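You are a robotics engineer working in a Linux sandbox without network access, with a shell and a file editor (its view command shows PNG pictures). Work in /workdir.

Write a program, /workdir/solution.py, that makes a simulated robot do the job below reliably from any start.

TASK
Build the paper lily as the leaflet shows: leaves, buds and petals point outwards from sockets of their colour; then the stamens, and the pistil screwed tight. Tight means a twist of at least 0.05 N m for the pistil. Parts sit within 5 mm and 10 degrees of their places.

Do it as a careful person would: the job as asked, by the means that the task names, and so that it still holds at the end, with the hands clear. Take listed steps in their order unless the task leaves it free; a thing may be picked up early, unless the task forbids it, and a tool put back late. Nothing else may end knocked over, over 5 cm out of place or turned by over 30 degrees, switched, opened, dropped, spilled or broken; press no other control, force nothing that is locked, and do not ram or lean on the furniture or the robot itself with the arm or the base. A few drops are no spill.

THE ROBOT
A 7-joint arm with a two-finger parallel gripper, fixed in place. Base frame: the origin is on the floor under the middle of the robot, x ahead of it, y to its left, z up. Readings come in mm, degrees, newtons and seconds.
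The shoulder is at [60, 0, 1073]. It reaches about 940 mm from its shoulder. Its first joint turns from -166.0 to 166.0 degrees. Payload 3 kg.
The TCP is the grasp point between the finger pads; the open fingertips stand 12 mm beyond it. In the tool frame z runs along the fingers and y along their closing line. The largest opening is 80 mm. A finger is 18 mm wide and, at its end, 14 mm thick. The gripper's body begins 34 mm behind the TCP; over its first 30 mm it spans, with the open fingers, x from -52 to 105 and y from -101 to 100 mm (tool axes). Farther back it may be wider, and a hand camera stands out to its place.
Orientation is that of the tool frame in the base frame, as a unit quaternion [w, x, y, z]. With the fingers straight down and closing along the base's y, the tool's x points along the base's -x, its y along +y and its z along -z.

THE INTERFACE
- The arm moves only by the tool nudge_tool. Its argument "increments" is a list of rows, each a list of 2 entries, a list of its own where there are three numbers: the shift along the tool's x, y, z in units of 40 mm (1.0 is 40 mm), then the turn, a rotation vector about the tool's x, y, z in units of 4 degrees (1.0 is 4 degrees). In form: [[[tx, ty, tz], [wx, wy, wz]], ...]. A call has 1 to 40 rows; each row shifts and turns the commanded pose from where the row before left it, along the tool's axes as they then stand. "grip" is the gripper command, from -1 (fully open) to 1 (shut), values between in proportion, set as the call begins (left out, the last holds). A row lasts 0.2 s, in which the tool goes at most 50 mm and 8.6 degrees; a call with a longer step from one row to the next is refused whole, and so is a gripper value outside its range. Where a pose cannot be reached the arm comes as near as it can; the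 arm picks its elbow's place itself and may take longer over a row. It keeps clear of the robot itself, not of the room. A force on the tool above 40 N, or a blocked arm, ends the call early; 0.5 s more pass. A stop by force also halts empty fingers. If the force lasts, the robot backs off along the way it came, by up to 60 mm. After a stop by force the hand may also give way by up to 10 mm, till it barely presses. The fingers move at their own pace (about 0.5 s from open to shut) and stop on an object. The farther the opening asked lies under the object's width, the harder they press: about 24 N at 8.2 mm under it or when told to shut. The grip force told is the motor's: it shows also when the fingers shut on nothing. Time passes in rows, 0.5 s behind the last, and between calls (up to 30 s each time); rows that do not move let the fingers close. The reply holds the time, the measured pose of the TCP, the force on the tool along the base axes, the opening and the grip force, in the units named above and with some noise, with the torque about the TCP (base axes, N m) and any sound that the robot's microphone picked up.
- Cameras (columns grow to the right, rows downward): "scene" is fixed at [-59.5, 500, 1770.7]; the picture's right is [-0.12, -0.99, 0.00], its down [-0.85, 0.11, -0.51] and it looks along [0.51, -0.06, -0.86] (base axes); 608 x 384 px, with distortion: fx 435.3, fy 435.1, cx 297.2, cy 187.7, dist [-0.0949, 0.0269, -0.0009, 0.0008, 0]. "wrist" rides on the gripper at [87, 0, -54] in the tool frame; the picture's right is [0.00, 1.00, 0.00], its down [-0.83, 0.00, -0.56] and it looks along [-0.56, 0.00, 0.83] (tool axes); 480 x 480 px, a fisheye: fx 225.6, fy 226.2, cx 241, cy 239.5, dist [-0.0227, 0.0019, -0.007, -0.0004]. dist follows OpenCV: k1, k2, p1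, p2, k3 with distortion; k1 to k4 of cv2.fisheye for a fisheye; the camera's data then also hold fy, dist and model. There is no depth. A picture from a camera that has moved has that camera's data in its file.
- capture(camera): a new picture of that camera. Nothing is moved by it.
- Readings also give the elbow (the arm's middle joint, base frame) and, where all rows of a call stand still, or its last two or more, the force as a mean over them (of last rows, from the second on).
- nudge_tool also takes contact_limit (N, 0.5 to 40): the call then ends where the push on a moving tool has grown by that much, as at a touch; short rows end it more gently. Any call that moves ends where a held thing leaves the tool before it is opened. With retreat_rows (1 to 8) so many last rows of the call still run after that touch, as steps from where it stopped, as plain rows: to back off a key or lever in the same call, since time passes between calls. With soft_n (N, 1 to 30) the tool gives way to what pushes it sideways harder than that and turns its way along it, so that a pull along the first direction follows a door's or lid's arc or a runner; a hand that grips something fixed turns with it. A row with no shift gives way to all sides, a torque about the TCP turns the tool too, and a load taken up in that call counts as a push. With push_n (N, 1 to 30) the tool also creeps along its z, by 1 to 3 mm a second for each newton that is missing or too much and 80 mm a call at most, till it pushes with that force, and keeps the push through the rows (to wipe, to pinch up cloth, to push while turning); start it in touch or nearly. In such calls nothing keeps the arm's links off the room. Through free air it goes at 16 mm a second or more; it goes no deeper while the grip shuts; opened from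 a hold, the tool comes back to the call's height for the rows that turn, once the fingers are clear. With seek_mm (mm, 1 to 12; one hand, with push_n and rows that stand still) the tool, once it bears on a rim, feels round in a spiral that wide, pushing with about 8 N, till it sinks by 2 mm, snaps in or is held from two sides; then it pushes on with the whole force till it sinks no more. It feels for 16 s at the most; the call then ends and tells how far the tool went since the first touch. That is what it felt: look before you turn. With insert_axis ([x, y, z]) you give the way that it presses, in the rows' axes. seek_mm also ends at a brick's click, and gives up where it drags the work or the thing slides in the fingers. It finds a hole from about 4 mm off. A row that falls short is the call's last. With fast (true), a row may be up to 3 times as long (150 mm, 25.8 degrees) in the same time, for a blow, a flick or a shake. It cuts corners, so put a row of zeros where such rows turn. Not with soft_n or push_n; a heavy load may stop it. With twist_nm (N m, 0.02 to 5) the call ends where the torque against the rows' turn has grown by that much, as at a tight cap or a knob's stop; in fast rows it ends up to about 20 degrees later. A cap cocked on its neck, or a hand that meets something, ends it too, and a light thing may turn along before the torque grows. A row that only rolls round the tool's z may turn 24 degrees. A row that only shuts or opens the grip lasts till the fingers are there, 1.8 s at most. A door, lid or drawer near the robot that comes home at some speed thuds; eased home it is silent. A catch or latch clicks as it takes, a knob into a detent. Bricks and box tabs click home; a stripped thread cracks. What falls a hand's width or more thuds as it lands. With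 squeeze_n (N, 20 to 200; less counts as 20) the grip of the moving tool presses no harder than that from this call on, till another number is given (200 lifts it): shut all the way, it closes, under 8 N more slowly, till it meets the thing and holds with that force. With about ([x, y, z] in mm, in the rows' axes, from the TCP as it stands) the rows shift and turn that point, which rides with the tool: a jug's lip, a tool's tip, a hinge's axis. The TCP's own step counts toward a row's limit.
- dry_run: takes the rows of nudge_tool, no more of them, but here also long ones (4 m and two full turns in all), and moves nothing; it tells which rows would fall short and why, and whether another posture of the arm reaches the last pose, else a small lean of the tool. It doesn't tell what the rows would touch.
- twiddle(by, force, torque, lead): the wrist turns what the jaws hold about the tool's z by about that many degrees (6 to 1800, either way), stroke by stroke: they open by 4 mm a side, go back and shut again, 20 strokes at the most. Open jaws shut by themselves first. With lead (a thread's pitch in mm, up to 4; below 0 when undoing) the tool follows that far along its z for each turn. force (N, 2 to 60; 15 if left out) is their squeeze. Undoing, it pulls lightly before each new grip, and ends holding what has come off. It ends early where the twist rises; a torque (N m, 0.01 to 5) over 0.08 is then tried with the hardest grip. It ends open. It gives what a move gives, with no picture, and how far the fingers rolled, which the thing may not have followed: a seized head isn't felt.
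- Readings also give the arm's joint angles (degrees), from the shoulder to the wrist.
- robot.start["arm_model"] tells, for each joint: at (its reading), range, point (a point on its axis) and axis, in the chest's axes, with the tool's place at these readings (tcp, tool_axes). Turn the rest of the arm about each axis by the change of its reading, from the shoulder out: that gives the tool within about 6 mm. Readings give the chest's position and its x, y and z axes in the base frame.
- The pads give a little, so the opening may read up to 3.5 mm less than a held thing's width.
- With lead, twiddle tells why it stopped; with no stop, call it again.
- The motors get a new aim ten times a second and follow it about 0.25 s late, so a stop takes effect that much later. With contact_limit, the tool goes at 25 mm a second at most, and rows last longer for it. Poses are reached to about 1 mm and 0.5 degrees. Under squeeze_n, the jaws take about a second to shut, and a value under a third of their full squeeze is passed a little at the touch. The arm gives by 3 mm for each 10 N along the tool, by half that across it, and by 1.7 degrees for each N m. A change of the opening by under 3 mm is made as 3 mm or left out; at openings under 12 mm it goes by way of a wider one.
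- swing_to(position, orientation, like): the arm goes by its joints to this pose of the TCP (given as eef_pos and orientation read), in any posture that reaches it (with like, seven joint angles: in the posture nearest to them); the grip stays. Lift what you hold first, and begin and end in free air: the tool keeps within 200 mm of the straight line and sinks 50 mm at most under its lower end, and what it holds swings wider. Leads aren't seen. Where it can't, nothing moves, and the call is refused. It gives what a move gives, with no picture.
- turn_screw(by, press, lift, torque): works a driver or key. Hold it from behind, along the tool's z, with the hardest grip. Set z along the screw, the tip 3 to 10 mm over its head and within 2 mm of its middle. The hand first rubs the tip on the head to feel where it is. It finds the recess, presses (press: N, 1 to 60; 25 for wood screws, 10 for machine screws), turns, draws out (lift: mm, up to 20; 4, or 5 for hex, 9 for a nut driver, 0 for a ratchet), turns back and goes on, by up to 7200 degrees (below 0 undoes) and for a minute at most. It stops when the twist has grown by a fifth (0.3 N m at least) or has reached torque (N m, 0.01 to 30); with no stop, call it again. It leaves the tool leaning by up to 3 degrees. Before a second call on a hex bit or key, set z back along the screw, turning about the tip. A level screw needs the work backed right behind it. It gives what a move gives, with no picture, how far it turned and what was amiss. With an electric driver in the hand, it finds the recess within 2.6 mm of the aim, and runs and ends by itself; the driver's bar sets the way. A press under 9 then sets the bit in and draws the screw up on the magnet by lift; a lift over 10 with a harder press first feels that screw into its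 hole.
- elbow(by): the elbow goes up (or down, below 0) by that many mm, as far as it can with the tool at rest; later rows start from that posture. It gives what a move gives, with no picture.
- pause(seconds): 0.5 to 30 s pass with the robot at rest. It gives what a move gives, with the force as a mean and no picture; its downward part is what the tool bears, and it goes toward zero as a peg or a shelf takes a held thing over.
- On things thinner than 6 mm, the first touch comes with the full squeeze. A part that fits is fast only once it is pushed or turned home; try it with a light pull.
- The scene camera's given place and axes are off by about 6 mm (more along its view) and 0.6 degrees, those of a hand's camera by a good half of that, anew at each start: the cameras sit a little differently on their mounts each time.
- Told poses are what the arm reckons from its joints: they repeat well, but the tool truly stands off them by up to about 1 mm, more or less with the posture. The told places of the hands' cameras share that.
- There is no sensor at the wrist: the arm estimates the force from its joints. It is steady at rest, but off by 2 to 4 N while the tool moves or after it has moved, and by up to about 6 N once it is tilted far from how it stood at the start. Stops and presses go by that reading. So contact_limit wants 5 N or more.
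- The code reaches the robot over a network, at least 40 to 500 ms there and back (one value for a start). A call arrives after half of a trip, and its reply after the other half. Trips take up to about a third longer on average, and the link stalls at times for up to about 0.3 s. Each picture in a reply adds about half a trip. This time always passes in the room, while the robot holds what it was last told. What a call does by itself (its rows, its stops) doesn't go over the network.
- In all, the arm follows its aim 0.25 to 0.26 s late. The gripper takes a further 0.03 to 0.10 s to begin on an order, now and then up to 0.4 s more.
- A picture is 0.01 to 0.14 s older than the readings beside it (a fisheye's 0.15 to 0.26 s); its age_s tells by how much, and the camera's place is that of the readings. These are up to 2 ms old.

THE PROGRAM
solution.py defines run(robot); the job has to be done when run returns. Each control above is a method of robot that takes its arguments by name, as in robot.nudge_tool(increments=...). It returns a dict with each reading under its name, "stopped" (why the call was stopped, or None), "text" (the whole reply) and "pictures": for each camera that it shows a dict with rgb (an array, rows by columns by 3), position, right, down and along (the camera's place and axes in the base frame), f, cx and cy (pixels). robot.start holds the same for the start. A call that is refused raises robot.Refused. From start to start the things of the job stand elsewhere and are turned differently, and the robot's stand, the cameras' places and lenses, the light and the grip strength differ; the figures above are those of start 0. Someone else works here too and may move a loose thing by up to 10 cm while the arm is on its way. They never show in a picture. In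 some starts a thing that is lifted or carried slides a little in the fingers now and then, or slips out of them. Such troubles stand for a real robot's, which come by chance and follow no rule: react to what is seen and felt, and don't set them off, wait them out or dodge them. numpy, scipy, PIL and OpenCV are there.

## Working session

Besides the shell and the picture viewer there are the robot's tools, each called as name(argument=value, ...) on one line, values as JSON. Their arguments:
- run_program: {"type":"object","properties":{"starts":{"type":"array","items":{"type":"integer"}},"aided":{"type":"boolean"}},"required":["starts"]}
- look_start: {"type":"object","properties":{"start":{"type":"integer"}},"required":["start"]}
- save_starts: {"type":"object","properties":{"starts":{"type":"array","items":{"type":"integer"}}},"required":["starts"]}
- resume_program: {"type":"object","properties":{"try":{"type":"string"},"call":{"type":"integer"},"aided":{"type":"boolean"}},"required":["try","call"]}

Start 0 reads:
clock: 0.0
eef_pos: [430.0, 100.4, 1038.2]
orientation: [0.0, 0.001, 1.0, 0.0]
contact_force: [0.0, 0.0, 0.0]
ft_torque: [0.0, 0.0, 0.0]
opening: 80.1
gripper_force: 0.0
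joint angles: [14.0, -26.8, 1.1, 150.9, 0.7, 55.9, 14.7]
elbow: [-6.9, -15.1, 1392.1]
chest position: [-0.1, -0.1, 1072.9]
chest axes: [[1.0, 0.0, 0.0], [0.0, 1.0, 0.0], [0.0, 0.0, 1.0]]
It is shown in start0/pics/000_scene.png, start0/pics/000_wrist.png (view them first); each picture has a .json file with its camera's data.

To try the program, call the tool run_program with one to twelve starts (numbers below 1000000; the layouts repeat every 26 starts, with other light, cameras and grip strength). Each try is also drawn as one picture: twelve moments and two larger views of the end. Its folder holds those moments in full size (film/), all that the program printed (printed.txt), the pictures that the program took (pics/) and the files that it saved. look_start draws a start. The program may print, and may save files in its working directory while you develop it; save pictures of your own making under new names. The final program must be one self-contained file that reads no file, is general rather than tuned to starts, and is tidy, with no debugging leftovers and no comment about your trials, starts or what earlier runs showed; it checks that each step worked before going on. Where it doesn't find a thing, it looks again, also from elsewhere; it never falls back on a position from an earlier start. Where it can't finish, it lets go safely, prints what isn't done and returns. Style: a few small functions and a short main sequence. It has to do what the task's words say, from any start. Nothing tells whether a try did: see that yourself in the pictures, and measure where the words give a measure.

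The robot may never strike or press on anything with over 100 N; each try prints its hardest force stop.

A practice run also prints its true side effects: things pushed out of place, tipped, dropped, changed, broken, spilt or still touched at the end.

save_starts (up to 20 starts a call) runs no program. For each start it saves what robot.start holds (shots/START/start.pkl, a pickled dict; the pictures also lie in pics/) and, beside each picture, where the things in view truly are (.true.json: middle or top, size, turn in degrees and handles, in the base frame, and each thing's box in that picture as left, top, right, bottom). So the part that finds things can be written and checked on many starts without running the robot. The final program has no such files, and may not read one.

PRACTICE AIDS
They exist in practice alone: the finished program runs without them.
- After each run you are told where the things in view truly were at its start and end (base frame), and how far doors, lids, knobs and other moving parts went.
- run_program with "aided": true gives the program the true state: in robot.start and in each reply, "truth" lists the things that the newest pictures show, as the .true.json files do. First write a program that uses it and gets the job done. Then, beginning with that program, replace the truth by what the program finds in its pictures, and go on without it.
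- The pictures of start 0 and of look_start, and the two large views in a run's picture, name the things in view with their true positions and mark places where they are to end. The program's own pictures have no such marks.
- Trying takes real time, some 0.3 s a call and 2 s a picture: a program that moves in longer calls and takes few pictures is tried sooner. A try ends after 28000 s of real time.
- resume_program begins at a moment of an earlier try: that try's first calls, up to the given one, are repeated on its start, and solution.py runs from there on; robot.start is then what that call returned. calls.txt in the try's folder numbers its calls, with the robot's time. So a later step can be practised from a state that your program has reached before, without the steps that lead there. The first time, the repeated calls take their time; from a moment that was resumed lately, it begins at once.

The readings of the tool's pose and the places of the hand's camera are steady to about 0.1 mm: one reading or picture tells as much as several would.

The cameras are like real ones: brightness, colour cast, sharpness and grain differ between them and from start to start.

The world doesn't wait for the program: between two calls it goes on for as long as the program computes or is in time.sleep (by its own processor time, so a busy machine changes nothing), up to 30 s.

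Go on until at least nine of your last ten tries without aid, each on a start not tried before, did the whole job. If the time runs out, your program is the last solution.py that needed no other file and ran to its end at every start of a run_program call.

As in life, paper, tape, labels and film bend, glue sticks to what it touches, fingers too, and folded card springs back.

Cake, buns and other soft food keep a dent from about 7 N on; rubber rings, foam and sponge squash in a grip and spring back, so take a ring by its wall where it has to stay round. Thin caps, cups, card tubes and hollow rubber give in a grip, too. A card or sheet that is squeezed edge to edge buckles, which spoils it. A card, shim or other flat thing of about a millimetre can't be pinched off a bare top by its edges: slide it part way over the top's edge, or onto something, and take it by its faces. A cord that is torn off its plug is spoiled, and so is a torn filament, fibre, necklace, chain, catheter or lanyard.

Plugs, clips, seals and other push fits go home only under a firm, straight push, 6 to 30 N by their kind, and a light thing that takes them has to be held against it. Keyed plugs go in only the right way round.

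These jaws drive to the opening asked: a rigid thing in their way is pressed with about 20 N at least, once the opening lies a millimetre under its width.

```bash
cd /workdir; ls -laR . | head -50; cat start0/pics/*.json; nproc; free -g; python3 -c "import cv2, scipy, numpy; print(cv2.__version__, scipy.__version__, numpy.__version__)"; pip list 2>/dev/null
```

```text
.:
total 16
drwxr-xr-x  4 agent agent 4096 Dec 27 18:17 .
drwxr-xr-x 22 root  root  4096 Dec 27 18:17 ..
drwxr-xr-x  2 agent agent 4096 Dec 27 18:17 pics
drwxr-xr-x  3 agent agent 4096 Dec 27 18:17 start0

./pics:
total 8
drwxr-xr-x 2 agent agent 4096 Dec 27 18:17 .
drwxr-xr-x 4 agent agent 4096 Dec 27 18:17 ..

./start0:
total 12
drwxr-xr-x 3 agent agent 4096 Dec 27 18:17 .
drwxr-xr-x 4 agent agent 4096 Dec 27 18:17 ..
drwxr-xr-x 2 agent agent 4096 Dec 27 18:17 pics

./start0/pics:
total 708
drwxr-xr-x 2 agent agent   4096 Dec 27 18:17 .
drwxr-xr-x 3 agent agent   4096 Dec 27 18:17 ..
-rw-r--r-- 1 agent agent    275 Jan  1  1970 000_scene.json
-rw-r--r-- 1 agent agent 399114 Jan  1  1970 000_scene.png
-rw-r--r-- 1 agent agent    269 Jan  1  1970 000_wrist.json
-rw-r--r-- 1 agent agent 304143 Jan  1  1970 000_wrist.png
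{"position": [-59.5, 500.0, 1770.7], "right": [-0.1234, -0.9924, 0.0], "down": [-0.8524, 0.106, -0.5121], "along": [0.5082, -0.0632, -0.8589], "f": 435.3, "cx": 297.2, "cy": 187.7, "fy": 435.1, "dist": [-0.0949, 0.0269, -0.0009, 0.0008, 0], "model": "radial", "age_s": 0.099}{"position": [343.6, 100.5, 1091.4], "right": [0.0016, 1.0, -0.0002], "down": [0.8272, -0.0012, 0.5619], "along": [0.5619, -0.001, -0.8272], "f": 225.6, "cx": 241.0, "cy": 239.5, "fy": 226.2, "dist": [-0.0227, 0.0019, -0.007, -0.0004], "model": "fisheye", "age_s": 0.2}2
               total        used        free      shared  buff/cache   available
Mem:               3           0           3           0           0           3
Swap:              0           0           0
4.12.0 1.16.1 2.3.5
```

View /workdir/start0/pics/000_scene.png

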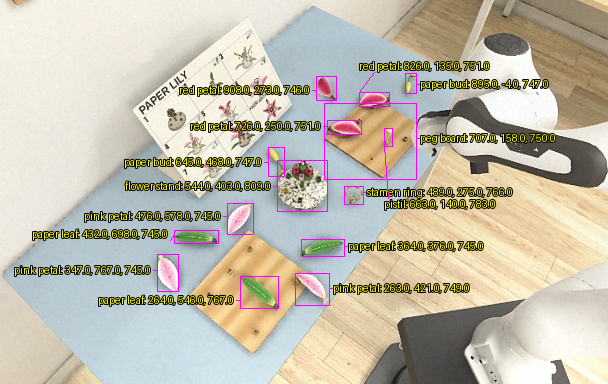

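View /workdir/start0/pics/000_wrist.png

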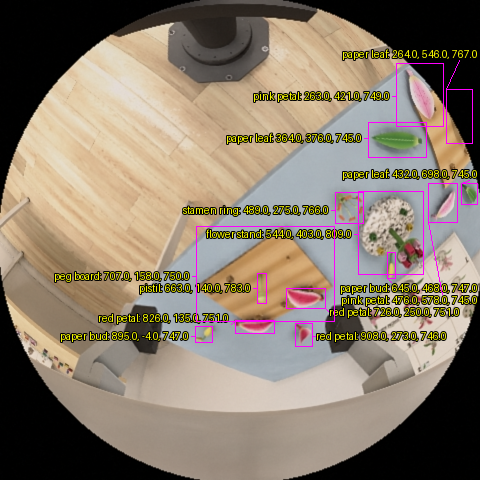

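save_starts(starts=[0,1,2,3,4,5,6,7,8,9,10,11,12])

```text
shots/0: start.pkl, pics/000_scene.true.json, pics/000_wrist.true.json
shots/1: start.pkl, pics/000_scene.true.json, pics/000_wrist.true.json
shots/2: start.pkl, pics/000_scene.true.json, pics/000_wrist.true.json
shots/3: start.pkl, pics/000_scene.true.json, pics/000_wrist.true.json
shots/4: start.pkl, pics/000_scene.true.json, pics/000_wrist.true.json
shots/5: start.pkl, pics/000_scene.true.json, pics/000_wrist.true.json
shots/6: start.pkl, pics/000_scene.true.json, pics/000_wrist.true.json
shots/7: start.pkl, pics/000_scene.true.json, pics/000_wrist.true.json
shots/8: start.pkl, pics/000_scene.true.json, pics/000_wrist.true.json
shots/9: start.pkl, pics/000_scene.true.json, pics/000_wrist.true.json
shots/10: start.pkl, pics/000_scene.true.json, pics/000_wrist.true.json
shots/11: start.pkl, pics/000_scene.true.json, pics/000_wrist.true.json
shots/12: start.pkl, pics/000_scene.true.json, pics/000_wrist.true.json
```

look_start(start=1)

```text
clock: 0.0
eef_pos: [45.3, 422.8, 1036.7]
orientation: [-0.001, 0.001, 1.0, 0.0]
contact_force: [0.0, 0.0, 0.0]
ft_torque: [0.0, 0.0, 0.0]
opening: 80.0
gripper_force: 0.1
joint angles: [63.9, -21.5, 27.1, 144.3, 11.8, 55.6, 82.8]
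elbow: [4.9, -25.9, 1393.9]
chest position: [0.0, -0.1, 1072.8]
chest axes: [[1.0, 0.0, 0.0], [0.0, 1.0, 0.0], [0.0, 0.0, 1.0]]
pictures: runs/002_start1/pics/000_scene.png, runs/002_start1/pics/000_wrist.png
```

View /workdir/runs/002_start1/pics/000_scene.png

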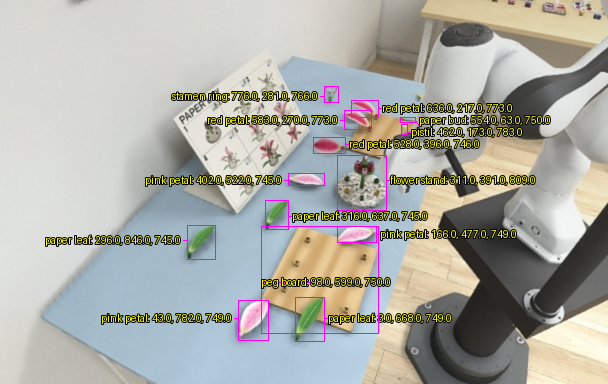

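```bash
cd /workdir; mkdir -p tmp; cat > tmp/mont.py <<'E'
import pickle,cv2,numpy as np,sys
ims=[]
for i in range(12):
    s=pickle.load(open(f'shots/{i}/start.pkl','rb'))
    im=s['pictures']['scene']['rgb'][:,:,::-1].copy()
    cv2.putText(im,str(i),(5,25),0,0.8,(0,0,255),2)
    ims.append(im)
    print(i,s['eef_pos'],s['orientation'],s['pictures']['scene']['position'],s['pictures']['scene']['along'],s['chest position'])
cv2.imwrite('tmp/m1.png',np.vstack([np.hstack(ims[r*3:r*3+3]) for r in range(4)]))
s=pickle.load(open(f'shots/0/start.pkl','rb'))
im=s['pictures']['scene']['rgb'][:,:,::-1]
cv2.imwrite('tmp/a.png',cv2.resize(im[10:360,120:460],None,fx=4,fy=4,interpolation=cv2.INTER_CUBIC))
E
python3 tmp/mont.py; python3 - <<'E'
import json
for i in range(13):
    t={}
    for c in ('scene','wrist'):
        for x in json.load(open(f'/workdir/shots/{i}/pics/000_{c}.true.json'))['things']:
            t[(x['name'],tuple(x['centre']))]=x
    print('---',i)
    for k in sorted(t): x=t[k]; print(x['name'],x['centre'],x['size'],x['yaw'],x['tilt'],{a:b for a,b in x.items() if a not in('name','centre','size','yaw','tilt','box','foot_top_z')})
E
```

```text
0 [430.0, 100.4, 1038.2] [0.0, 0.001, 1.0, 0.0] [ -59.5  500.  1770.7] [ 0.5082 -0.0632 -0.8589] [-0.1, -0.1, 1072.9]
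1 [45.3, 422.8, 1036.7] [-0.001, 0.001, 1.0, 0.0] [-364.6  827.8 1537.7] [ 0.6568 -0.2537 -0.7102] [0.0, -0.1, 1072.8]
2 [385.7, 317.0, 1084.9] [0.0, 0.0, 1.0, 0.0] [  691.6 -1060.5  2069. ] [-0.087   0.7261 -0.682 ] [-0.0, 0.0, 1072.8]
3 [455.3, 61.4, 1029.5] [0.0, 0.0, 1.0, 0.0] [-197.4  588.9 1496.3] [ 0.6428 -0.2679 -0.7176] [-0.2, -0.1, 1072.9]
4 [186.1, 401.5, 1026.1] [0.0, 0.0, 1.0, 0.0] [ 833.8 -731.2 1800.2] [-0.1831  0.6662 -0.723 ] [0.0, -0.1, 1072.8]
5 [136.7, 374.9, 1073.0] [0.0, -0.001, 1.0, -0.001] [ 782.7 -415.6 1660.5] [-0.2365  0.5571 -0.7961] [-0.0, 0.0, 1073.1]
6 [396.5, 19.2, 1040.9] [0.0, -0.001, 1.0, 0.0] [-275.   652.7 1492.5] [ 0.6946 -0.2404 -0.678 ] [0.1, -0.1, 1073.0]
7 [479.0, 263.8, 1070.3] [0.0, 0.0, 1.0, 0.0] [-296.1  658.9 1481.1] [ 0.7551 -0.2272 -0.615 ] [0.1, -0.1, 1073.1]
8 [446.6, -20.2, 1035.0] [-0.001, 0.001, 1.0, 0.0] [-483.2  412.2 1424.3] [ 0.814  -0.0111 -0.5807] [0.1, -0.1, 1073.1]
9 [365.3, -89.4, 1072.1] [0.0, 0.0, 1.0, 0.0] [ 837.2 -855.7 1804.9] [-0.1915  0.7447 -0.6393] [-0.0, 0.1, 1073.0]
10 [352.1, 333.8, 1078.4] [0.0, 0.001, 1.0, 0.0] [ 798.9 -425.5 1504.7] [-0.2832  0.6437 -0.711 ] [-0.0, 0.2, 1072.9]
11 [405.0, 266.3, 1095.1] [-0.001, 0.0, 1.0, -0.001] [ 670.2 -780.4 1821.3] [-0.1168  0.6885 -0.7158] [0.1, 0.0, 1072.9]
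--- 0
flower stand [544.0, 403.0, 809.0] [136.0, 136.0, 138.0] -45.0 0 {}
paper bud [645.0, 468.0, 747.0] [87.0, 18.0, 50.0] 41.0 81 {}
paper bud [895.0, -4.0, 747.0] [87.0, 18.0, 50.0] 176.0 81 {}
paper leaf [264.0, 546.0, 767.0] [112.0, 31.0, 40.0] 45.0 4 {}
paper leaf [364.0, 376.0, 745.0] [112.0, 31.0, 40.0] -79.0 17 {}
paper leaf [432.0, 698.0, 745.0] [112.0, 31.0, 40.0] 75.0 17 {}
peg board [707.0, 158.0, 750.0] [230.0, 210.0, 21.0] -48.0 0 {}
pink petal [263.0, 421.0, 749.0] [100.0, 44.0, 40.0] 47.0 35 {}
pink petal [347.0, 767.0, 745.0] [100.0, 44.0, 40.0] -159.0 19 {}
pink petal [476.0, 578.0, 745.0] [100.0, 44.0, 40.0] 139.0 19 {}
pistil [663.0, 140.0, 783.0] [16.0, 16.0, 68.0] -138.0 0 {}
red petal [726.0, 250.0, 751.0] [96.0, 52.0, 52.0] -110.0 20 {}
red petal [826.0, 135.0, 751.0] [96.0, 52.0, 52.0] 98.0 20 {}
red petal [908.0, 273.0, 746.0] [96.0, 52.0, 52.0] 2.0 48 {}
stamen ring [489.0, 275.0, 766.0] [47.0, 46.0, 52.0] 25.0 0 {}
--- 1
flower stand [311.0, 391.0, 809.0] [136.0, 136.0, 138.0] 63.0 0 {}
paper bud [554.0, 63.0, 750.0] [87.0, 18.0, 50.0] -91.0 90 {}
paper leaf [3.0, 668.0, 749.0] [112.0, 31.0, 40.0] -52.0 12 {}
paper leaf [296.0, 846.0, 745.0] [112.0, 31.0, 40.0] -45.0 17 {}
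paper leaf [316.0, 637.0, 745.0] [112.0, 31.0, 40.0] -48.0 17 {}
peg board [98.0, 599.0, 750.0] [230.0, 210.0, 21.0] -42.0 0 {}
pink petal [43.0, 782.0, 749.0] [100.0, 44.0, 40.0] -52.0 14 {}
pink petal [166.0, 477.0, 749.0] [100.0, 44.0, 40.0] 85.0 14 {}
pink petal [402.0, 522.0, 745.0] [100.0, 44.0, 40.0] -115.0 19 {}
pistil [462.0, 173.0, 783.0] [16.0, 16.0, 68.0] -136.0 0 {}
red petal [528.0, 396.0, 746.0] [96.0, 52.0, 52.0] 41.0 48 {}
red petal [583.0, 270.0, 773.0] [96.0, 52.0, 52.0] 44.0 4 {}
red petal [636.0, 217.0, 773.0] [96.0, 52.0, 52.0] 44.0 4 {}
stamen ring [776.0, 281.0, 766.0] [47.0, 46.0, 52.0] 142.0 0 {}
--- 2
flower stand [629.0, 290.0, 809.0] [136.0, 136.0, 138.0] 41.0 0 {}
paper bud [587.0, -89.0, 738.0] [87.0, 18.0, 50.0] 50.0 12 {}
paper bud [734.0, -134.0, 747.0] [87.0, 18.0, 50.0] 124.0 81 {}
paper leaf [188.0, 647.0, 745.0] [112.0, 31.0, 40.0] 19.0 17 {}
paper leaf [320.0, 560.0, 749.0] [112.0, 31.0, 40.0] -101.0 12 {}
paper leaf [477.0, 357.0, 745.0] [112.0, 31.0, 40.0] 58.0 17 {}
peg board [247.0, 460.0, 750.0] [230.0, 210.0, 21.0] -45.0 0 {}
pink petal [334.0, 277.0, 745.0] [100.0, 44.0, 40.0] 64.0 19 {}
pink petal [370.0, 729.0, 745.0] [100.0, 44.0, 40.0] -163.0 19 {}
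pink petal [484.0, 496.0, 745.0] [100.0, 44.0, 40.0] 79.0 19 {}
pistil [629.0, 14.0, 783.0] [16.0, 16.0, 68.0] -135.0 0 {}
red petal [529.0, 77.0, 746.0] [96.0, 52.0, 52.0] -104.0 47 {}
red petal [818.0, 19.0, 756.0] [96.0, 52.0, 52.0] 163.0 19 {}
red petal [890.0, 150.0, 746.0] [96.0, 52.0, 52.0] 165.0 48 {}
stamen ring [441.0, 237.0, 766.0] [47.0, 46.0, 52.0] 53.0 0 {}
--- 3
flower stand [600.0, 297.0, 809.0] [136.0, 136.0, 138.0] -134.0 0 {}
paper bud [693.0, 161.0, 750.0] [87.0, 18.0, 50.0] 153.0 90 {}
paper bud [787.0, -138.0, 750.0] [87.0, 18.0, 50.0] -71.0 90 {}
paper leaf [138.0, 490.0, 745.0] [112.0, 31.0, 40.0] -62.0 17 {}
paper leaf [284.0, 390.0, 749.0] [112.0, 31.0, 40.0] 62.0 12 {}
paper leaf [596.0, 608.0, 745.0] [112.0, 31.0, 40.0] 116.0 17 {}
peg board [736.0, 7.0, 750.0] [230.0, 210.0, 21.0] -40.0 0 {}
pink petal [408.0, 330.0, 745.0] [100.0, 44.0, 40.0] -175.0 19 {}
pink petal [519.0, 540.0, 745.0] [100.0, 44.0, 40.0] -166.0 19 {}
pink petal [629.0, 444.0, 745.0] [100.0, 44.0, 40.0] -21.0 19 {}
pistil [695.0, -17.0, 783.0] [16.0, 16.0, 68.0] -130.0 0 {}
red petal [489.0, 201.0, 746.0] [96.0, 52.0, 52.0] 81.0 48 {}
red petal [881.0, 187.0, 746.0] [96.0, 52.0, 52.0] -11.0 48 {}
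red petal [914.0, -71.0, 746.0] [96.0, 52.0, 52.0] 3.0 48 {}
stamen ring [757.0, 355.0, 766.0] [47.0, 46.0, 52.0] 40.0 0 {}
--- 4
flower stand [635.0, 343.0, 809.0] [136.0, 136.0, 138.0] 117.0 0 {}
paper bud [588.0, 18.0, 747.0] [87.0, 18.0, 50.0] -46.0 81 {}
paper bud [660.0, 235.0, 747.0] [87.0, 18.0, 50.0] -79.0 81 {}
paper leaf [255.0, 707.0, 745.0] [112.0, 31.0, 40.0] 133.0 17 {}
paper leaf [306.0, 296.0, 745.0] [112.0, 31.0, 40.0] 129.0 17 {}
paper leaf [527.0, 497.0, 745.0] [112.0, 31.0, 40.0] -149.0 17 {}
peg board [318.0, 460.0, 750.0] [230.0, 210.0, 21.0] -45.0 0 {}
pink petal [469.0, 188.0, 745.0] [100.0, 44.0, 40.0] -129.0 19 {}
pink petal [494.0, 299.0, 745.0] [100.0, 44.0, 40.0] -42.0 19 {}
pink petal [496.0, 572.0, 745.0] [100.0, 44.0, 40.0] 55.0 19 {}
pistil [700.0, 14.0, 783.0] [16.0, 16.0, 68.0] -135.0 0 {}
red petal [566.0, 150.0, 746.0] [96.0, 52.0, 52.0] -53.0 48 {}
red petal [829.0, 269.0, 746.0] [96.0, 52.0, 52.0] 62.0 48 {}
red petal [854.0, -3.0, 751.0] [96.0, 52.0, 52.0] 177.0 20 {}
stamen ring [817.0, -142.0, 766.0] [47.0, 46.0, 52.0] 125.0 0 {}
--- 5
flower stand [542.0, 289.0, 809.0] [136.0, 136.0, 138.0] -114.0 0 {}
paper bud [489.0, 72.0, 747.0] [87.0, 18.0, 50.0] -82.0 81 {}
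paper bud [859.0, -21.0, 747.0] [87.0, 18.0, 50.0] 90.0 81 {}
paper leaf [130.0, 596.0, 745.0] [112.0, 31.0, 40.0] 17.0 17 {}
paper leaf [305.0, 261.0, 745.0] [112.0, 31.0, 40.0] -49.0 17 {}
paper leaf [416.0, 184.0, 745.0] [112.0, 31.0, 40.0] -137.0 17 {}
peg board [247.0, 460.0, 750.0] [230.0, 210.0, 21.0] -45.0 0 {}
pink petal [124.0, 417.0, 752.0] [100.0, 44.0, 40.0] 81.0 58 {}
pink petal [320.0, 687.0, 745.0] [100.0, 44.0, 40.0] -169.0 19 {}
pink petal [442.0, 405.0, 745.0] [100.0, 44.0, 40.0] 23.0 19 {}
pistil [629.0, 14.0, 783.0] [16.0, 16.0, 68.0] -135.0 0 {}
red petal [469.0, 92.0, 746.0] [96.0, 52.0, 52.0] -104.0 47 {}
red petal [660.0, 184.0, 746.0] [96.0, 52.0, 52.0] -34.0 48 {}
red petal [768.0, -148.0, 746.0] [96.0, 52.0, 52.0] 174.0 48 {}
stamen ring [726.0, 8.0, 775.0] [47.0, 46.0, 52.0] 92.0 0 {}
--- 6
flower stand [497.0, 340.0, 809.0] [136.0, 136.0, 138.0] -147.0 0 {}
paper bud [548.0, 198.0, 747.0] [87.0, 18.0, 50.0] 21.0 81 {}
paper bud [738.0, -77.0, 750.0] [87.0, 18.0, 50.0] -53.0 90 {}
paper leaf [147.0, 585.0, 745.0] [112.0, 31.0, 40.0] 61.0 17 {}
paper leaf [179.0, 349.0, 749.0] [112.0, 31.0, 40.0] 108.0 12 {}
paper leaf [405.0, 251.0, 745.0] [112.0, 31.0, 40.0] -48.0 17 {}
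peg board [634.0, 8.0, 750.0] [230.0, 210.0, 21.0] -46.0 0 {}
pink petal [330.0, 741.0, 745.0] [100.0, 44.0, 40.0] 131.0 19 {}
pink petal [386.0, 640.0, 745.0] [100.0, 44.0, 40.0] -121.0 19 {}
pink petal [411.0, 554.0, 745.0] [100.0, 44.0, 40.0] 49.0 19 {}
pistil [591.0, -13.0, 783.0] [16.0, 16.0, 68.0] -136.0 0 {}
red petal [681.0, 323.0, 746.0] [96.0, 52.0, 52.0] -137.0 48 {}
red petal [765.0, 30.0, 773.0] [96.0, 52.0, 52.0] 44.0 4 {}
red petal [848.0, 123.0, 746.0] [96.0, 52.0, 52.0] 12.0 48 {}
stamen ring [510.0, 34.0, 775.0] [47.0, 46.0, 52.0] 7.0 0 {}
--- 7
flower stand [695.0, 352.0, 809.0] [136.0, 136.0, 138.0] 135.0 0 {}
paper bud [625.0, 29.0, 747.0] [87.0, 18.0, 50.0] -174.0 81 {}
paper bud [806.0, -22.0, 750.0] [87.0, 18.0, 50.0] -49.0 90 {}
paper leaf [299.0, 787.0, 745.0] [112.0, 31.0, 40.0] 45.0 17 {}
paper leaf [535.0, 644.0, 745.0] [112.0, 31.0, 40.0] 32.0 17 {}
paper leaf [560.0, 402.0, 745.0] [112.0, 31.0, 40.0] 8.0 17 {}
peg board [742.0, 106.0, 750.0] [230.0, 210.0, 21.0] -45.0 0 {}
pink petal [235.0, 440.0, 745.0] [100.0, 44.0, 40.0] 139.0 19 {}
pink petal [407.0, 342.0, 745.0] [100.0, 44.0, 40.0] 128.0 19 {}
pink petal [471.0, 698.0, 745.0] [100.0, 44.0, 40.0] 63.0 19 {}
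pistil [700.0, 85.0, 783.0] [16.0, 16.0, 68.0] -135.0 0 {}
red petal [572.0, 247.0, 746.0] [96.0, 52.0, 52.0] -77.0 48 {}
red petal [820.0, 184.0, 773.0] [96.0, 52.0, 52.0] 45.0 4 {}
red petal [946.0, 29.0, 746.0] [96.0, 52.0, 52.0] 40.0 48 {}
stamen ring [699.0, -32.0, 766.0] [47.0, 46.0, 52.0] -43.0 0 {}
--- 8
flower stand [438.0, 368.0, 809.0] [136.0, 136.0, 138.0] -45.0 0 {}
paper bud [574.0, -71.0, 749.0] [87.0, 18.0, 50.0] 49.0 105 {}
paper bud [792.0, 31.0, 747.0] [87.0, 18.0, 50.0] -91.0 81 {}
paper leaf [164.0, 403.0, 754.0] [112.0, 31.0, 40.0] 98.0 77 {}
paper leaf [255.0, 555.0, 749.0] [112.0, 31.0, 40.0] 144.0 45 {}
paper leaf [365.0, 271.0, 745.0] [112.0, 31.0, 40.0] -67.0 17 {}
peg board [601.0, 106.0, 750.0] [230.0, 210.0, 21.0] -45.0 0 {}
pink petal [34.0, 663.0, 749.0] [100.0, 44.0, 40.0] -15.0 14 {}
pink petal [330.0, 648.0, 745.0] [100.0, 44.0, 40.0] -13.0 19 {}
pink petal [393.0, 512.0, 745.0] [100.0, 44.0, 40.0] -163.0 19 {}
pistil [559.0, 85.0, 783.0] [16.0, 16.0, 68.0] -135.0 0 {}
red petal [439.0, 80.0, 746.0] [96.0, 52.0, 52.0] 93.0 48 {}
red petal [585.0, 331.0, 746.0] [96.0, 52.0, 52.0] -139.0 48 {}
red petal [752.0, 253.0, 746.0] [96.0, 52.0, 52.0] 28.0 48 {}
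stamen ring [804.0, 173.0, 766.0] [47.0, 46.0, 52.0] -127.0 0 {}
--- 9
flower stand [625.0, 477.0, 809.0] [136.0, 136.0, 138.0] 125.0 0 {}
paper bud [597.0, 80.0, 751.0] [87.0, 18.0, 50.0] -149.0 100 {}
paper bud [722.0, 355.0, 747.0] [87.0, 18.0, 50.0] 70.0 81 {}
paper leaf [371.0, 302.0, 745.0] [112.0, 31.0, 40.0] 132.0 17 {}
paper leaf [448.0, 355.0, 745.0] [112.0, 31.0, 40.0] -99.0 17 {}
paper leaf [625.0, 287.0, 745.0] [112.0, 31.0, 40.0] -68.0 17 {}
pink petal [299.0, 423.0, 749.0] [100.0, 44.0, 40.0] 61.0 35 {}
pink petal [397.0, 609.0, 767.0] [100.0, 44.0, 40.0] 45.0 4 {}
pink petal [471.0, 777.0, 745.0] [100.0, 44.0, 40.0] -95.0 19 {}
pistil [700.0, 85.0, 783.0] [16.0, 16.0, 68.0] -135.0 0 {}
red petal [814.0, -69.0, 746.0] [96.0, 52.0, 52.0] -36.0 48 {}
red petal [819.0, 207.0, 751.0] [96.0, 52.0, 52.0] -114.0 20 {}
red petal [921.0, -18.0, 746.0] [96.0, 52.0, 52.0] 91.0 48 {}
stamen ring [683.0, -1.0, 766.0] [47.0, 46.0, 52.0] 47.0 0 {}
--- 10
flower stand [568.0, 431.0, 809.0] [136.0, 136.0, 138.0] 70.0 0 {}
paper bud [635.0, 71.0, 773.0] [87.0, 18.0, 50.0] 47.0 4 {}
paper bud [797.0, -8.0, 747.0] [87.0, 18.0, 50.0] 129.0 81 {}
paper leaf [147.0, 749.0, 745.0] [112.0, 31.0, 40.0] 179.0 17 {}
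paper leaf [410.0, 529.0, 745.0] [112.0, 31.0, 40.0] 45.0 17 {}
paper leaf [487.0, 320.0, 745.0] [112.0, 31.0, 40.0] -41.0 17 {}
peg board [212.0, 566.0, 750.0] [230.0, 210.0, 21.0] -45.0 0 {}
pink petal [154.0, 510.0, 751.0] [100.0, 44.0, 40.0] 50.0 16 {}
pink petal [285.0, 368.0, 745.0] [100.0, 44.0, 40.0] -34.0 19 {}
pink petal [374.0, 830.0, 745.0] [100.0, 44.0, 40.0] -77.0 19 {}
pistil [594.0, 101.0, 783.0] [16.0, 16.0, 68.0] -133.0 0 {}
red petal [471.0, 214.0, 746.0] [96.0, 52.0, 52.0] -107.0 48 {}
red petal [650.0, 255.0, 756.0] [96.0, 52.0, 52.0] -131.0 13 {}
red petal [884.0, 281.0, 746.0] [96.0, 52.0, 52.0] -27.0 48 {}
stamen ring [387.0, 273.0, 766.0] [47.0, 46.0, 52.0] -122.0 0 {}
--- 11
flower stand [573.0, 395.0, 809.0] [136.0, 136.0, 138.0] -130.0 0 {}
paper bud [766.0, -119.0, 747.0] [87.0, 18.0, 50.0] 168.0 81 {}
paper bud [932.0, 46.0, 747.0] [87.0, 18.0, 50.0] -169.0 81 {}
paper leaf [120.0, 576.0, 749.0] [112.0, 31.0, 40.0] 6.0 12 {}
paper leaf [301.0, 309.0, 745.0] [112.0, 31.0, 40.0] -78.0 17 {}
paper leaf [433.0, 594.0, 745.0] [112.0, 31.0, 40.0] 121.0 17 {}
pink petal [187.0, 731.0, 745.0] [100.0, 44.0, 40.0] 171.0 19 {}
pink petal [347.0, 711.0, 745.0] [100.0, 44.0, 40.0] -65.0 19 {}
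pink petal [416.0, 428.0, 745.0] [100.0, 44.0, 40.0] -111.0 19 {}
pistil [629.0, 85.0, 783.0] [16.0, 16.0, 68.0] -135.0 0 {}
red petal [462.0, 262.0, 746.0] [96.0, 52.0, 52.0] 20.0 48 {}
red petal [581.0, 7.0, 746.0] [96.0, 52.0, 52.0] 112.0 48 {}
red petal [811.0, 282.0, 746.0] [96.0, 52.0, 52.0] 75.0 48 {}
stamen ring [673.0, 139.0, 775.0] [47.0, 46.0, 52.0] 102.0 0 {}
--- 12
flower stand [446.0, 331.0, 809.0] [136.0, 136.0, 138.0] 153.0 0 {}
leaflet [572.0, 614.0, 873.0] [420.0, 193.0, 265.0] -42.0 0 {}
paper bud [454.0, 32.0, 738.0] [87.0, 18.0, 50.0] 101.0 12 {}
paper bud [586.0, -42.0, 750.0] [87.0, 18.0, 50.0] -32.0 99 {}
paper leaf [93.0, 607.0, 749.0] [112.0, 31.0, 40.0] 25.0 12 {}
paper leaf [225.0, 455.0, 749.0] [112.0, 31.0, 40.0] 168.0 12 {}
paper leaf [258.0, 332.0, 745.0] [112.0, 31.0, 40.0] -121.0 17 {}
peg board [177.0, 530.0, 750.0] [230.0, 210.0, 21.0] -45.0 0 {}
pink petal [115.0, 403.0, 745.0] [100.0, 44.0, 40.0] -35.0 19 {}
pink petal [235.0, 782.0, 745.0] [100.0, 44.0, 40.0] 157.0 19 {}
pink petal [358.0, 576.0, 745.0] [100.0, 44.0, 40.0] 77.0 19 {}
pistil [559.0, 85.0, 783.0] [16.0, 16.0, 68.0] -135.0 0 {}
red petal [379.0, 192.0, 746.0] [96.0, 52.0, 52.0] -99.0 48 {}
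red petal [686.0, 292.0, 746.0] [96.0, 52.0, 52.0] 52.0 48 {}
red petal [794.0, 217.0, 746.0] [96.0, 52.0, 52.0] -61.0 48 {}
stamen ring [641.0, 10.0, 775.0] [47.0, 46.0, 52.0] -78.0 0 {}
```

View /workdir/tmp/m1.png

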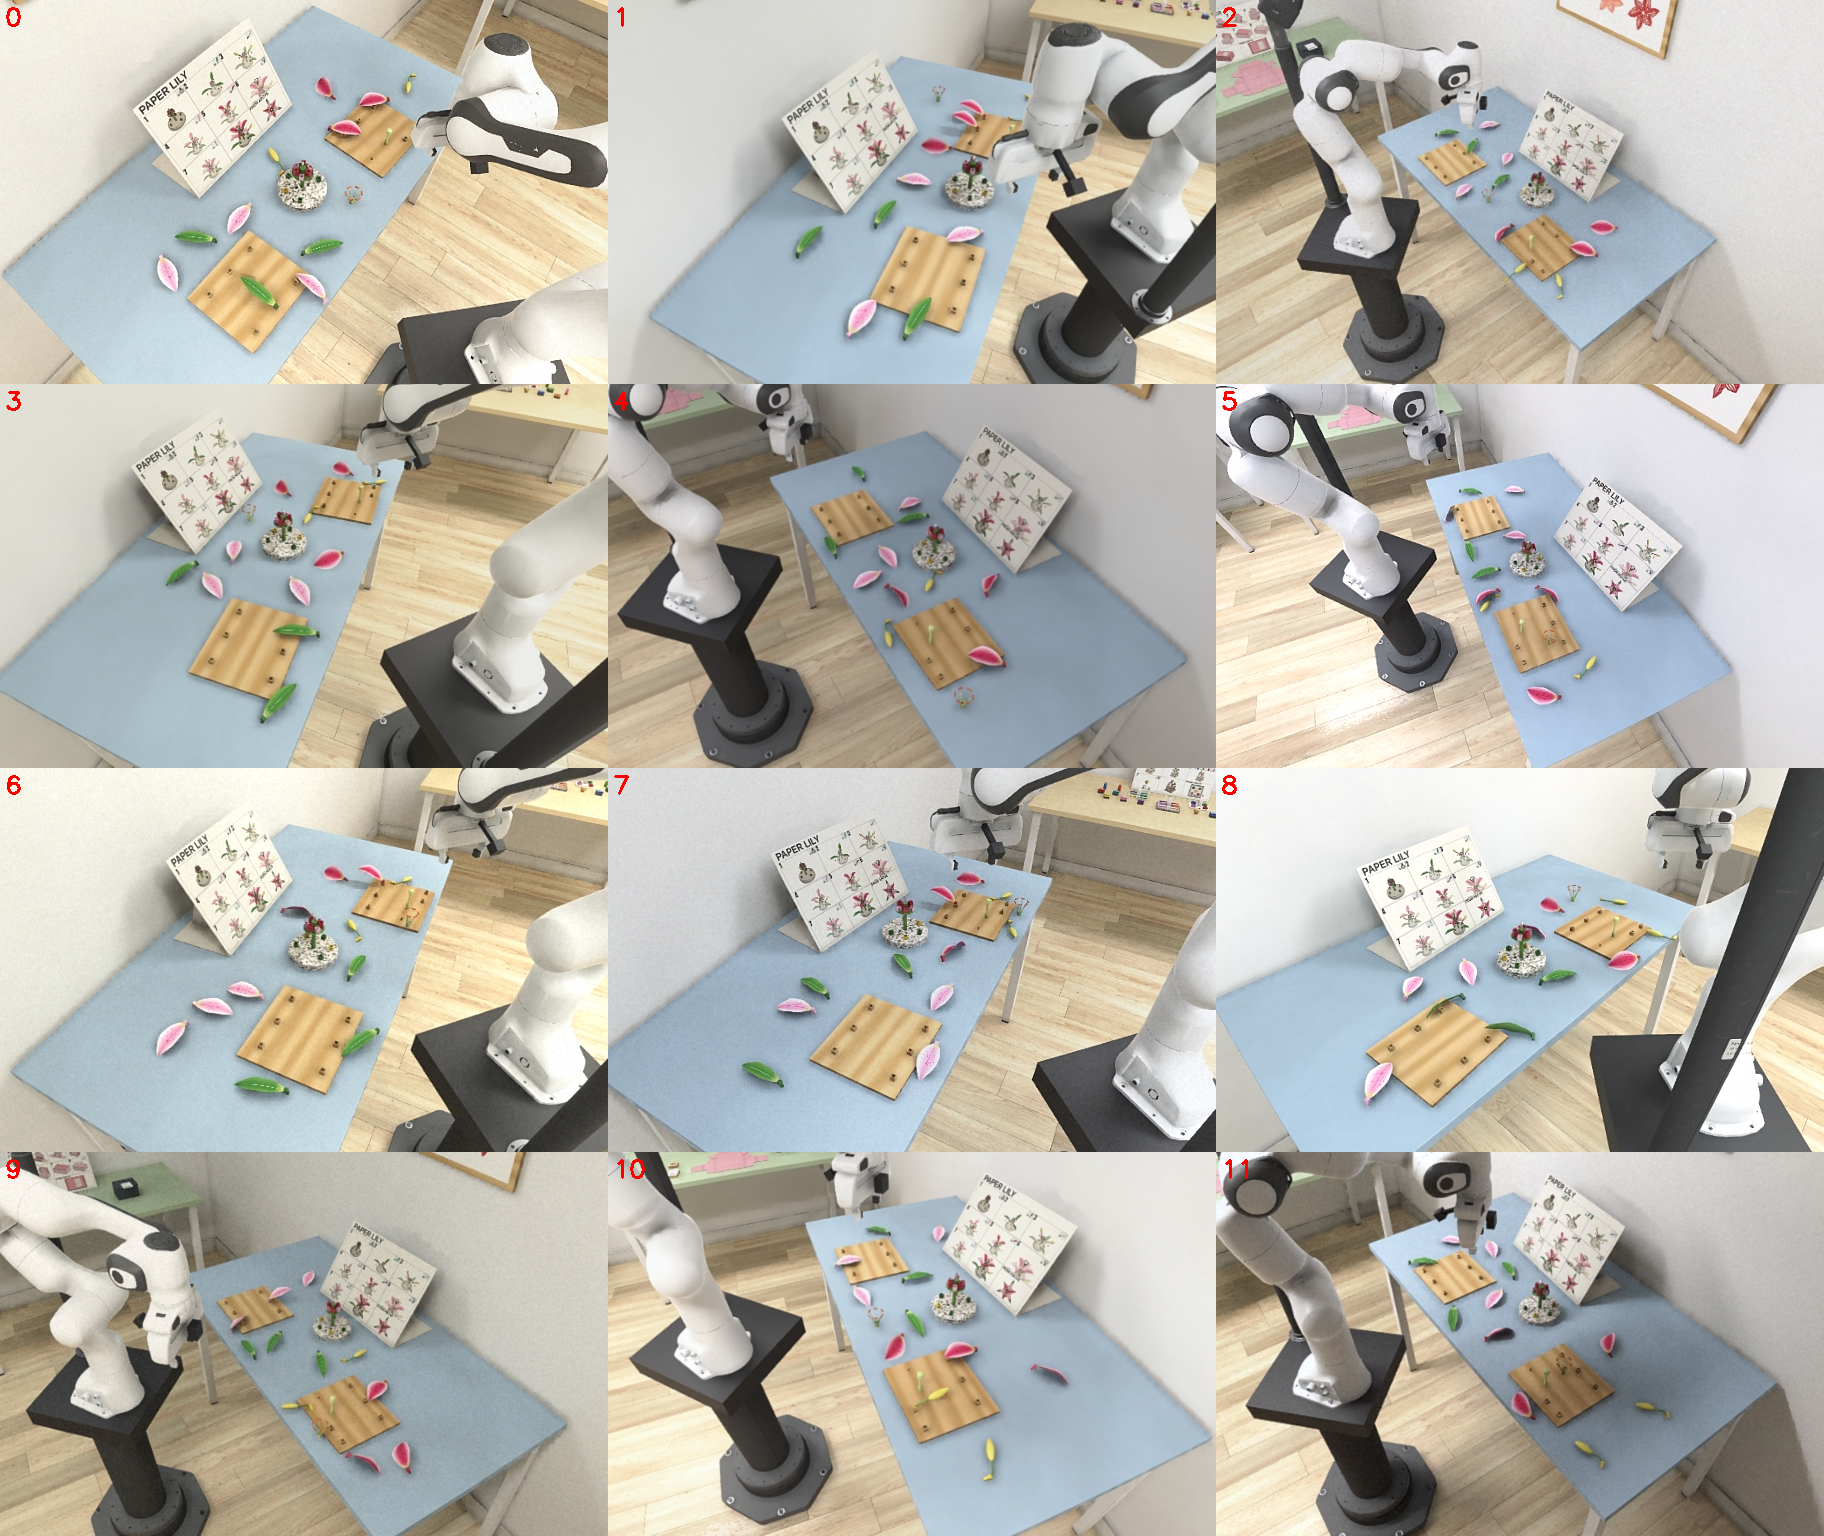

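View /workdir/tmp/a.png

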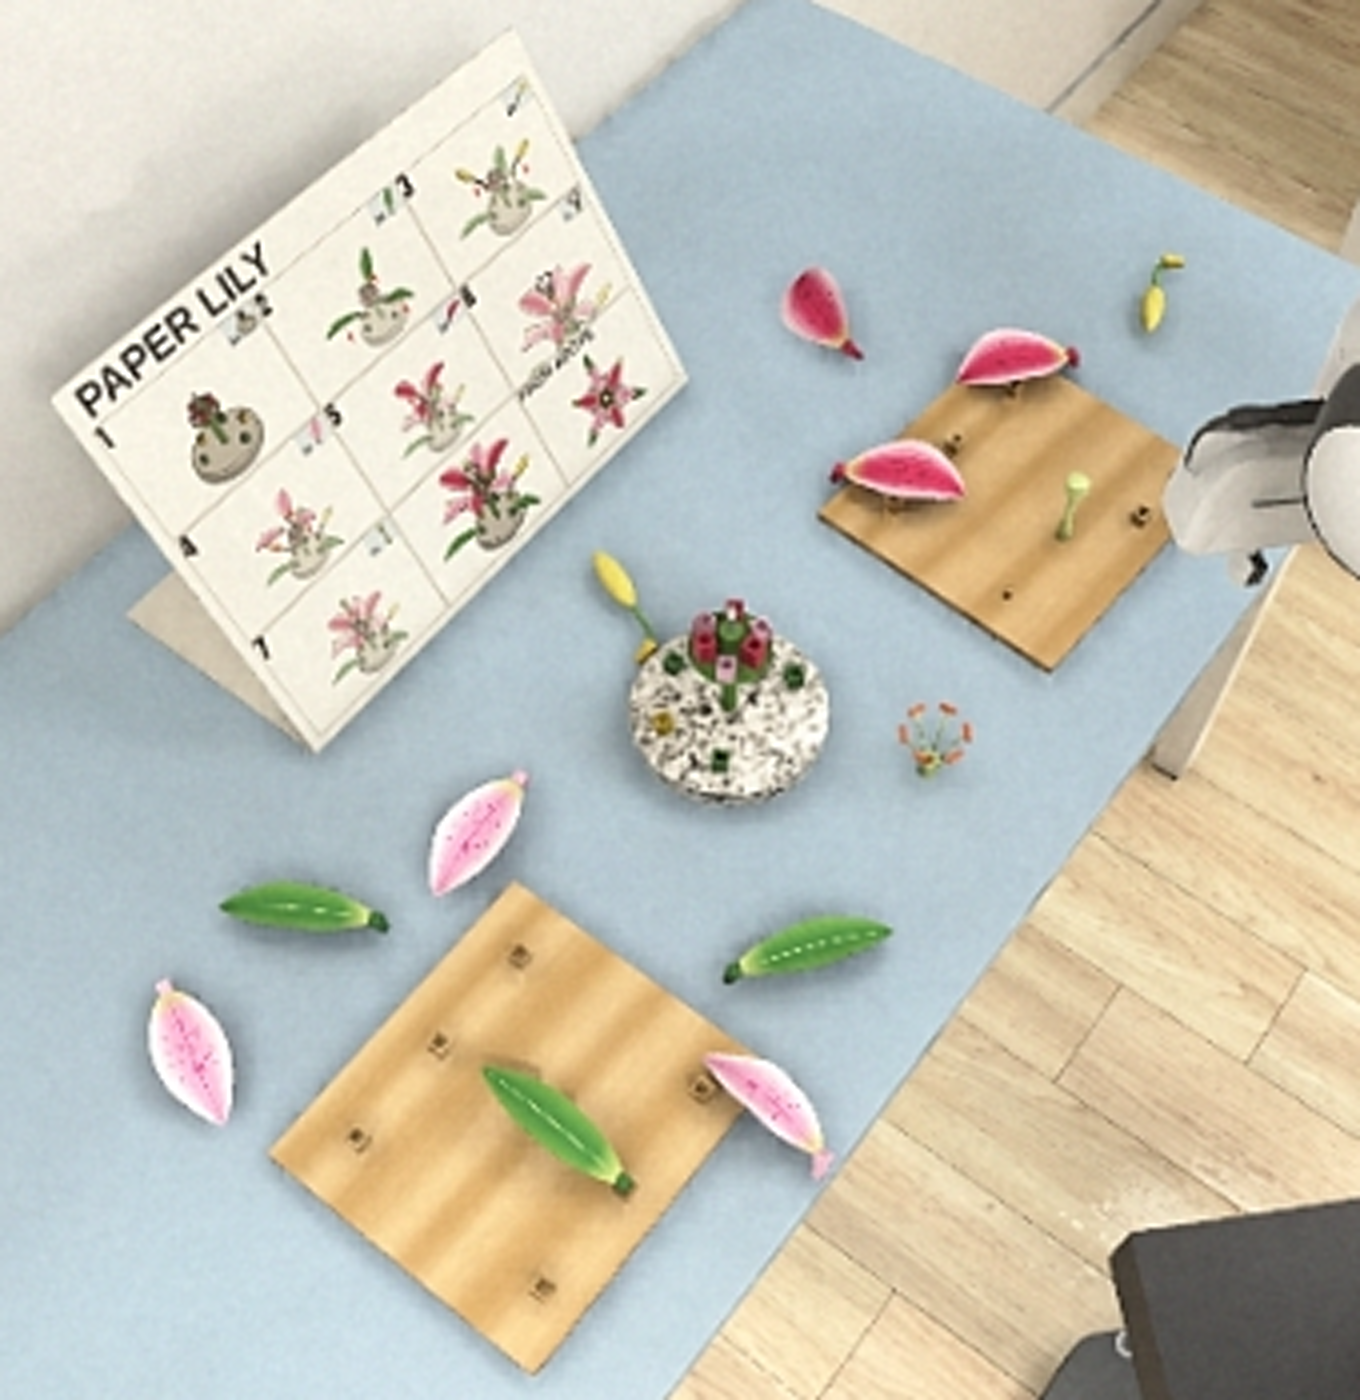

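```bash
cd /workdir; mkdir -p dev; cat > dev/base.py <<'E'
import numpy as np, cv2, json, pickle
from scipy.spatial.transform import Rotation as Rot

def unit(v):
    v = np.asarray(v, float); return v / np.linalg.norm(v)
def pose_of(r):
    w, x, y, z = r['orientation']
    return np.array(r['eef_pos'], float), Rot.from_quat([x, y, z, w]).as_matrix()
def quat(R):
    x, y, z, w = Rot.from_matrix(R).as_quat(); return [w, x, y, z]
def rows_between(p0, R0, p1, R1, step=40., turn=8.):
    rv = Rot.from_matrix(R0.T @ R1).as_rotvec()
    n = int(max(1, np.ceil(np.linalg.norm(p1 - p0) / step), np.ceil(np.degrees(np.linalg.norm(rv)) / turn)))
    rows = []
    for i in range(n):
        R = R0 @ Rot.from_rotvec(rv * i / n).as_matrix()
        rows.append([(R.T @ (p1 - p0) / n / 40).tolist(), (np.degrees(rv) / n / 4).tolist()])
    return rows
CAM = np.array([87., 0, -54]); CA = unit([-0.562, 0, 0.827])
def tool_R(az, tilt=0.):
    """camera side (tool x) towards azimuth az; tilt>0 lowers the camera side"""
    x = np.array([np.cos(np.radians(az)), np.sin(np.radians(az)), 0]); z = np.array([0, 0, -1.])
    R = np.column_stack([x, np.cross(z, x), z])
    return R @ Rot.from_euler('y', -tilt, degrees=True).as_matrix()
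class Arm:
    def __init__(s, robot): s.robot = robot; s.r = robot.start
    def pose(s): return pose_of(s.r)
    def move(s, p, R, **kw):
        p0, R0 = s.pose()
        rows = rows_between(p0, R0, np.array(p, float), R, kw.pop('step', 40.), kw.pop('turn', 8.))
        while rows:
            s.r = s.robot.nudge_tool(increments=rows[:40], **kw); rows = rows[40:]
            if s.r['stopped']: print('STOP', s.r['stopped']); break
        return s.r
    def swing(s, p, R, **kw):
        s.r = s.robot.swing_to(position=list(map(float, p)), orientation=quat(R), **kw); return s.r
    def cap(s, cam='wrist'):
        return s.robot.capture(camera=cam)
E
cat > dev/e1.py <<'E'
def run(robot):
    a = Arm(robot)
    print(robot.start['truth'])
    S = np.array([544., 403, 870])
    def look(T, az, tilt, d, hi=1000):
        R = tool_R(az, tilt); p = np.array(T) - R @ (CAM + CA * d)
        p0, R0 = a.pose()
        a.move([p0[0], p0[1], max(p0[2], hi)], R0)
        try:
            a.swing([p[0], p[1], max(p[2], hi)], R)
        except robot.Refused as e:
            print('refused', T, az, e); return
        r = a.move(p, R)
        print(T, az, tilt, np.round(p), r['eef_pos'], r['joint angles'], list(r.get('pictures', {})))
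        c = a.cap()
        return r
    r = look(S, 215, 0, 170)
    print(r['text'])
    for az in (215, 155, 275):
        look(S, az, 0, 140)
    look([544, 403, 880], 215, -30, 135)
    look([544, 403, 770], 215, 0, 300)
    look([670, 690, 880], 225, 30, 330, 1080)
    for az in (190, 270, 110):
        look([353, 425, 745], az, 0, 125)
    for az in (190, 270, 110):
        look([510, 548, 745], az, 0, 125)
    for az in (190, 270, 110):
        look([489, 275, 765], az, 0, 150)
    for az in (190, 270, 110):
        look([663, 140, 790], az, 0, 150)
    for az in (190, 130):
        look([738, 285, 745], az, 0, 130)
    for az in (190, 270, 130):
        look([235, 515, 760], az, 0, 135)
    a.move(a.pose()[0] + [0, 0, 200], a.pose()[1])
E
cat dev/base.py dev/e1.py > solution.py
```

```text
(no output)
```

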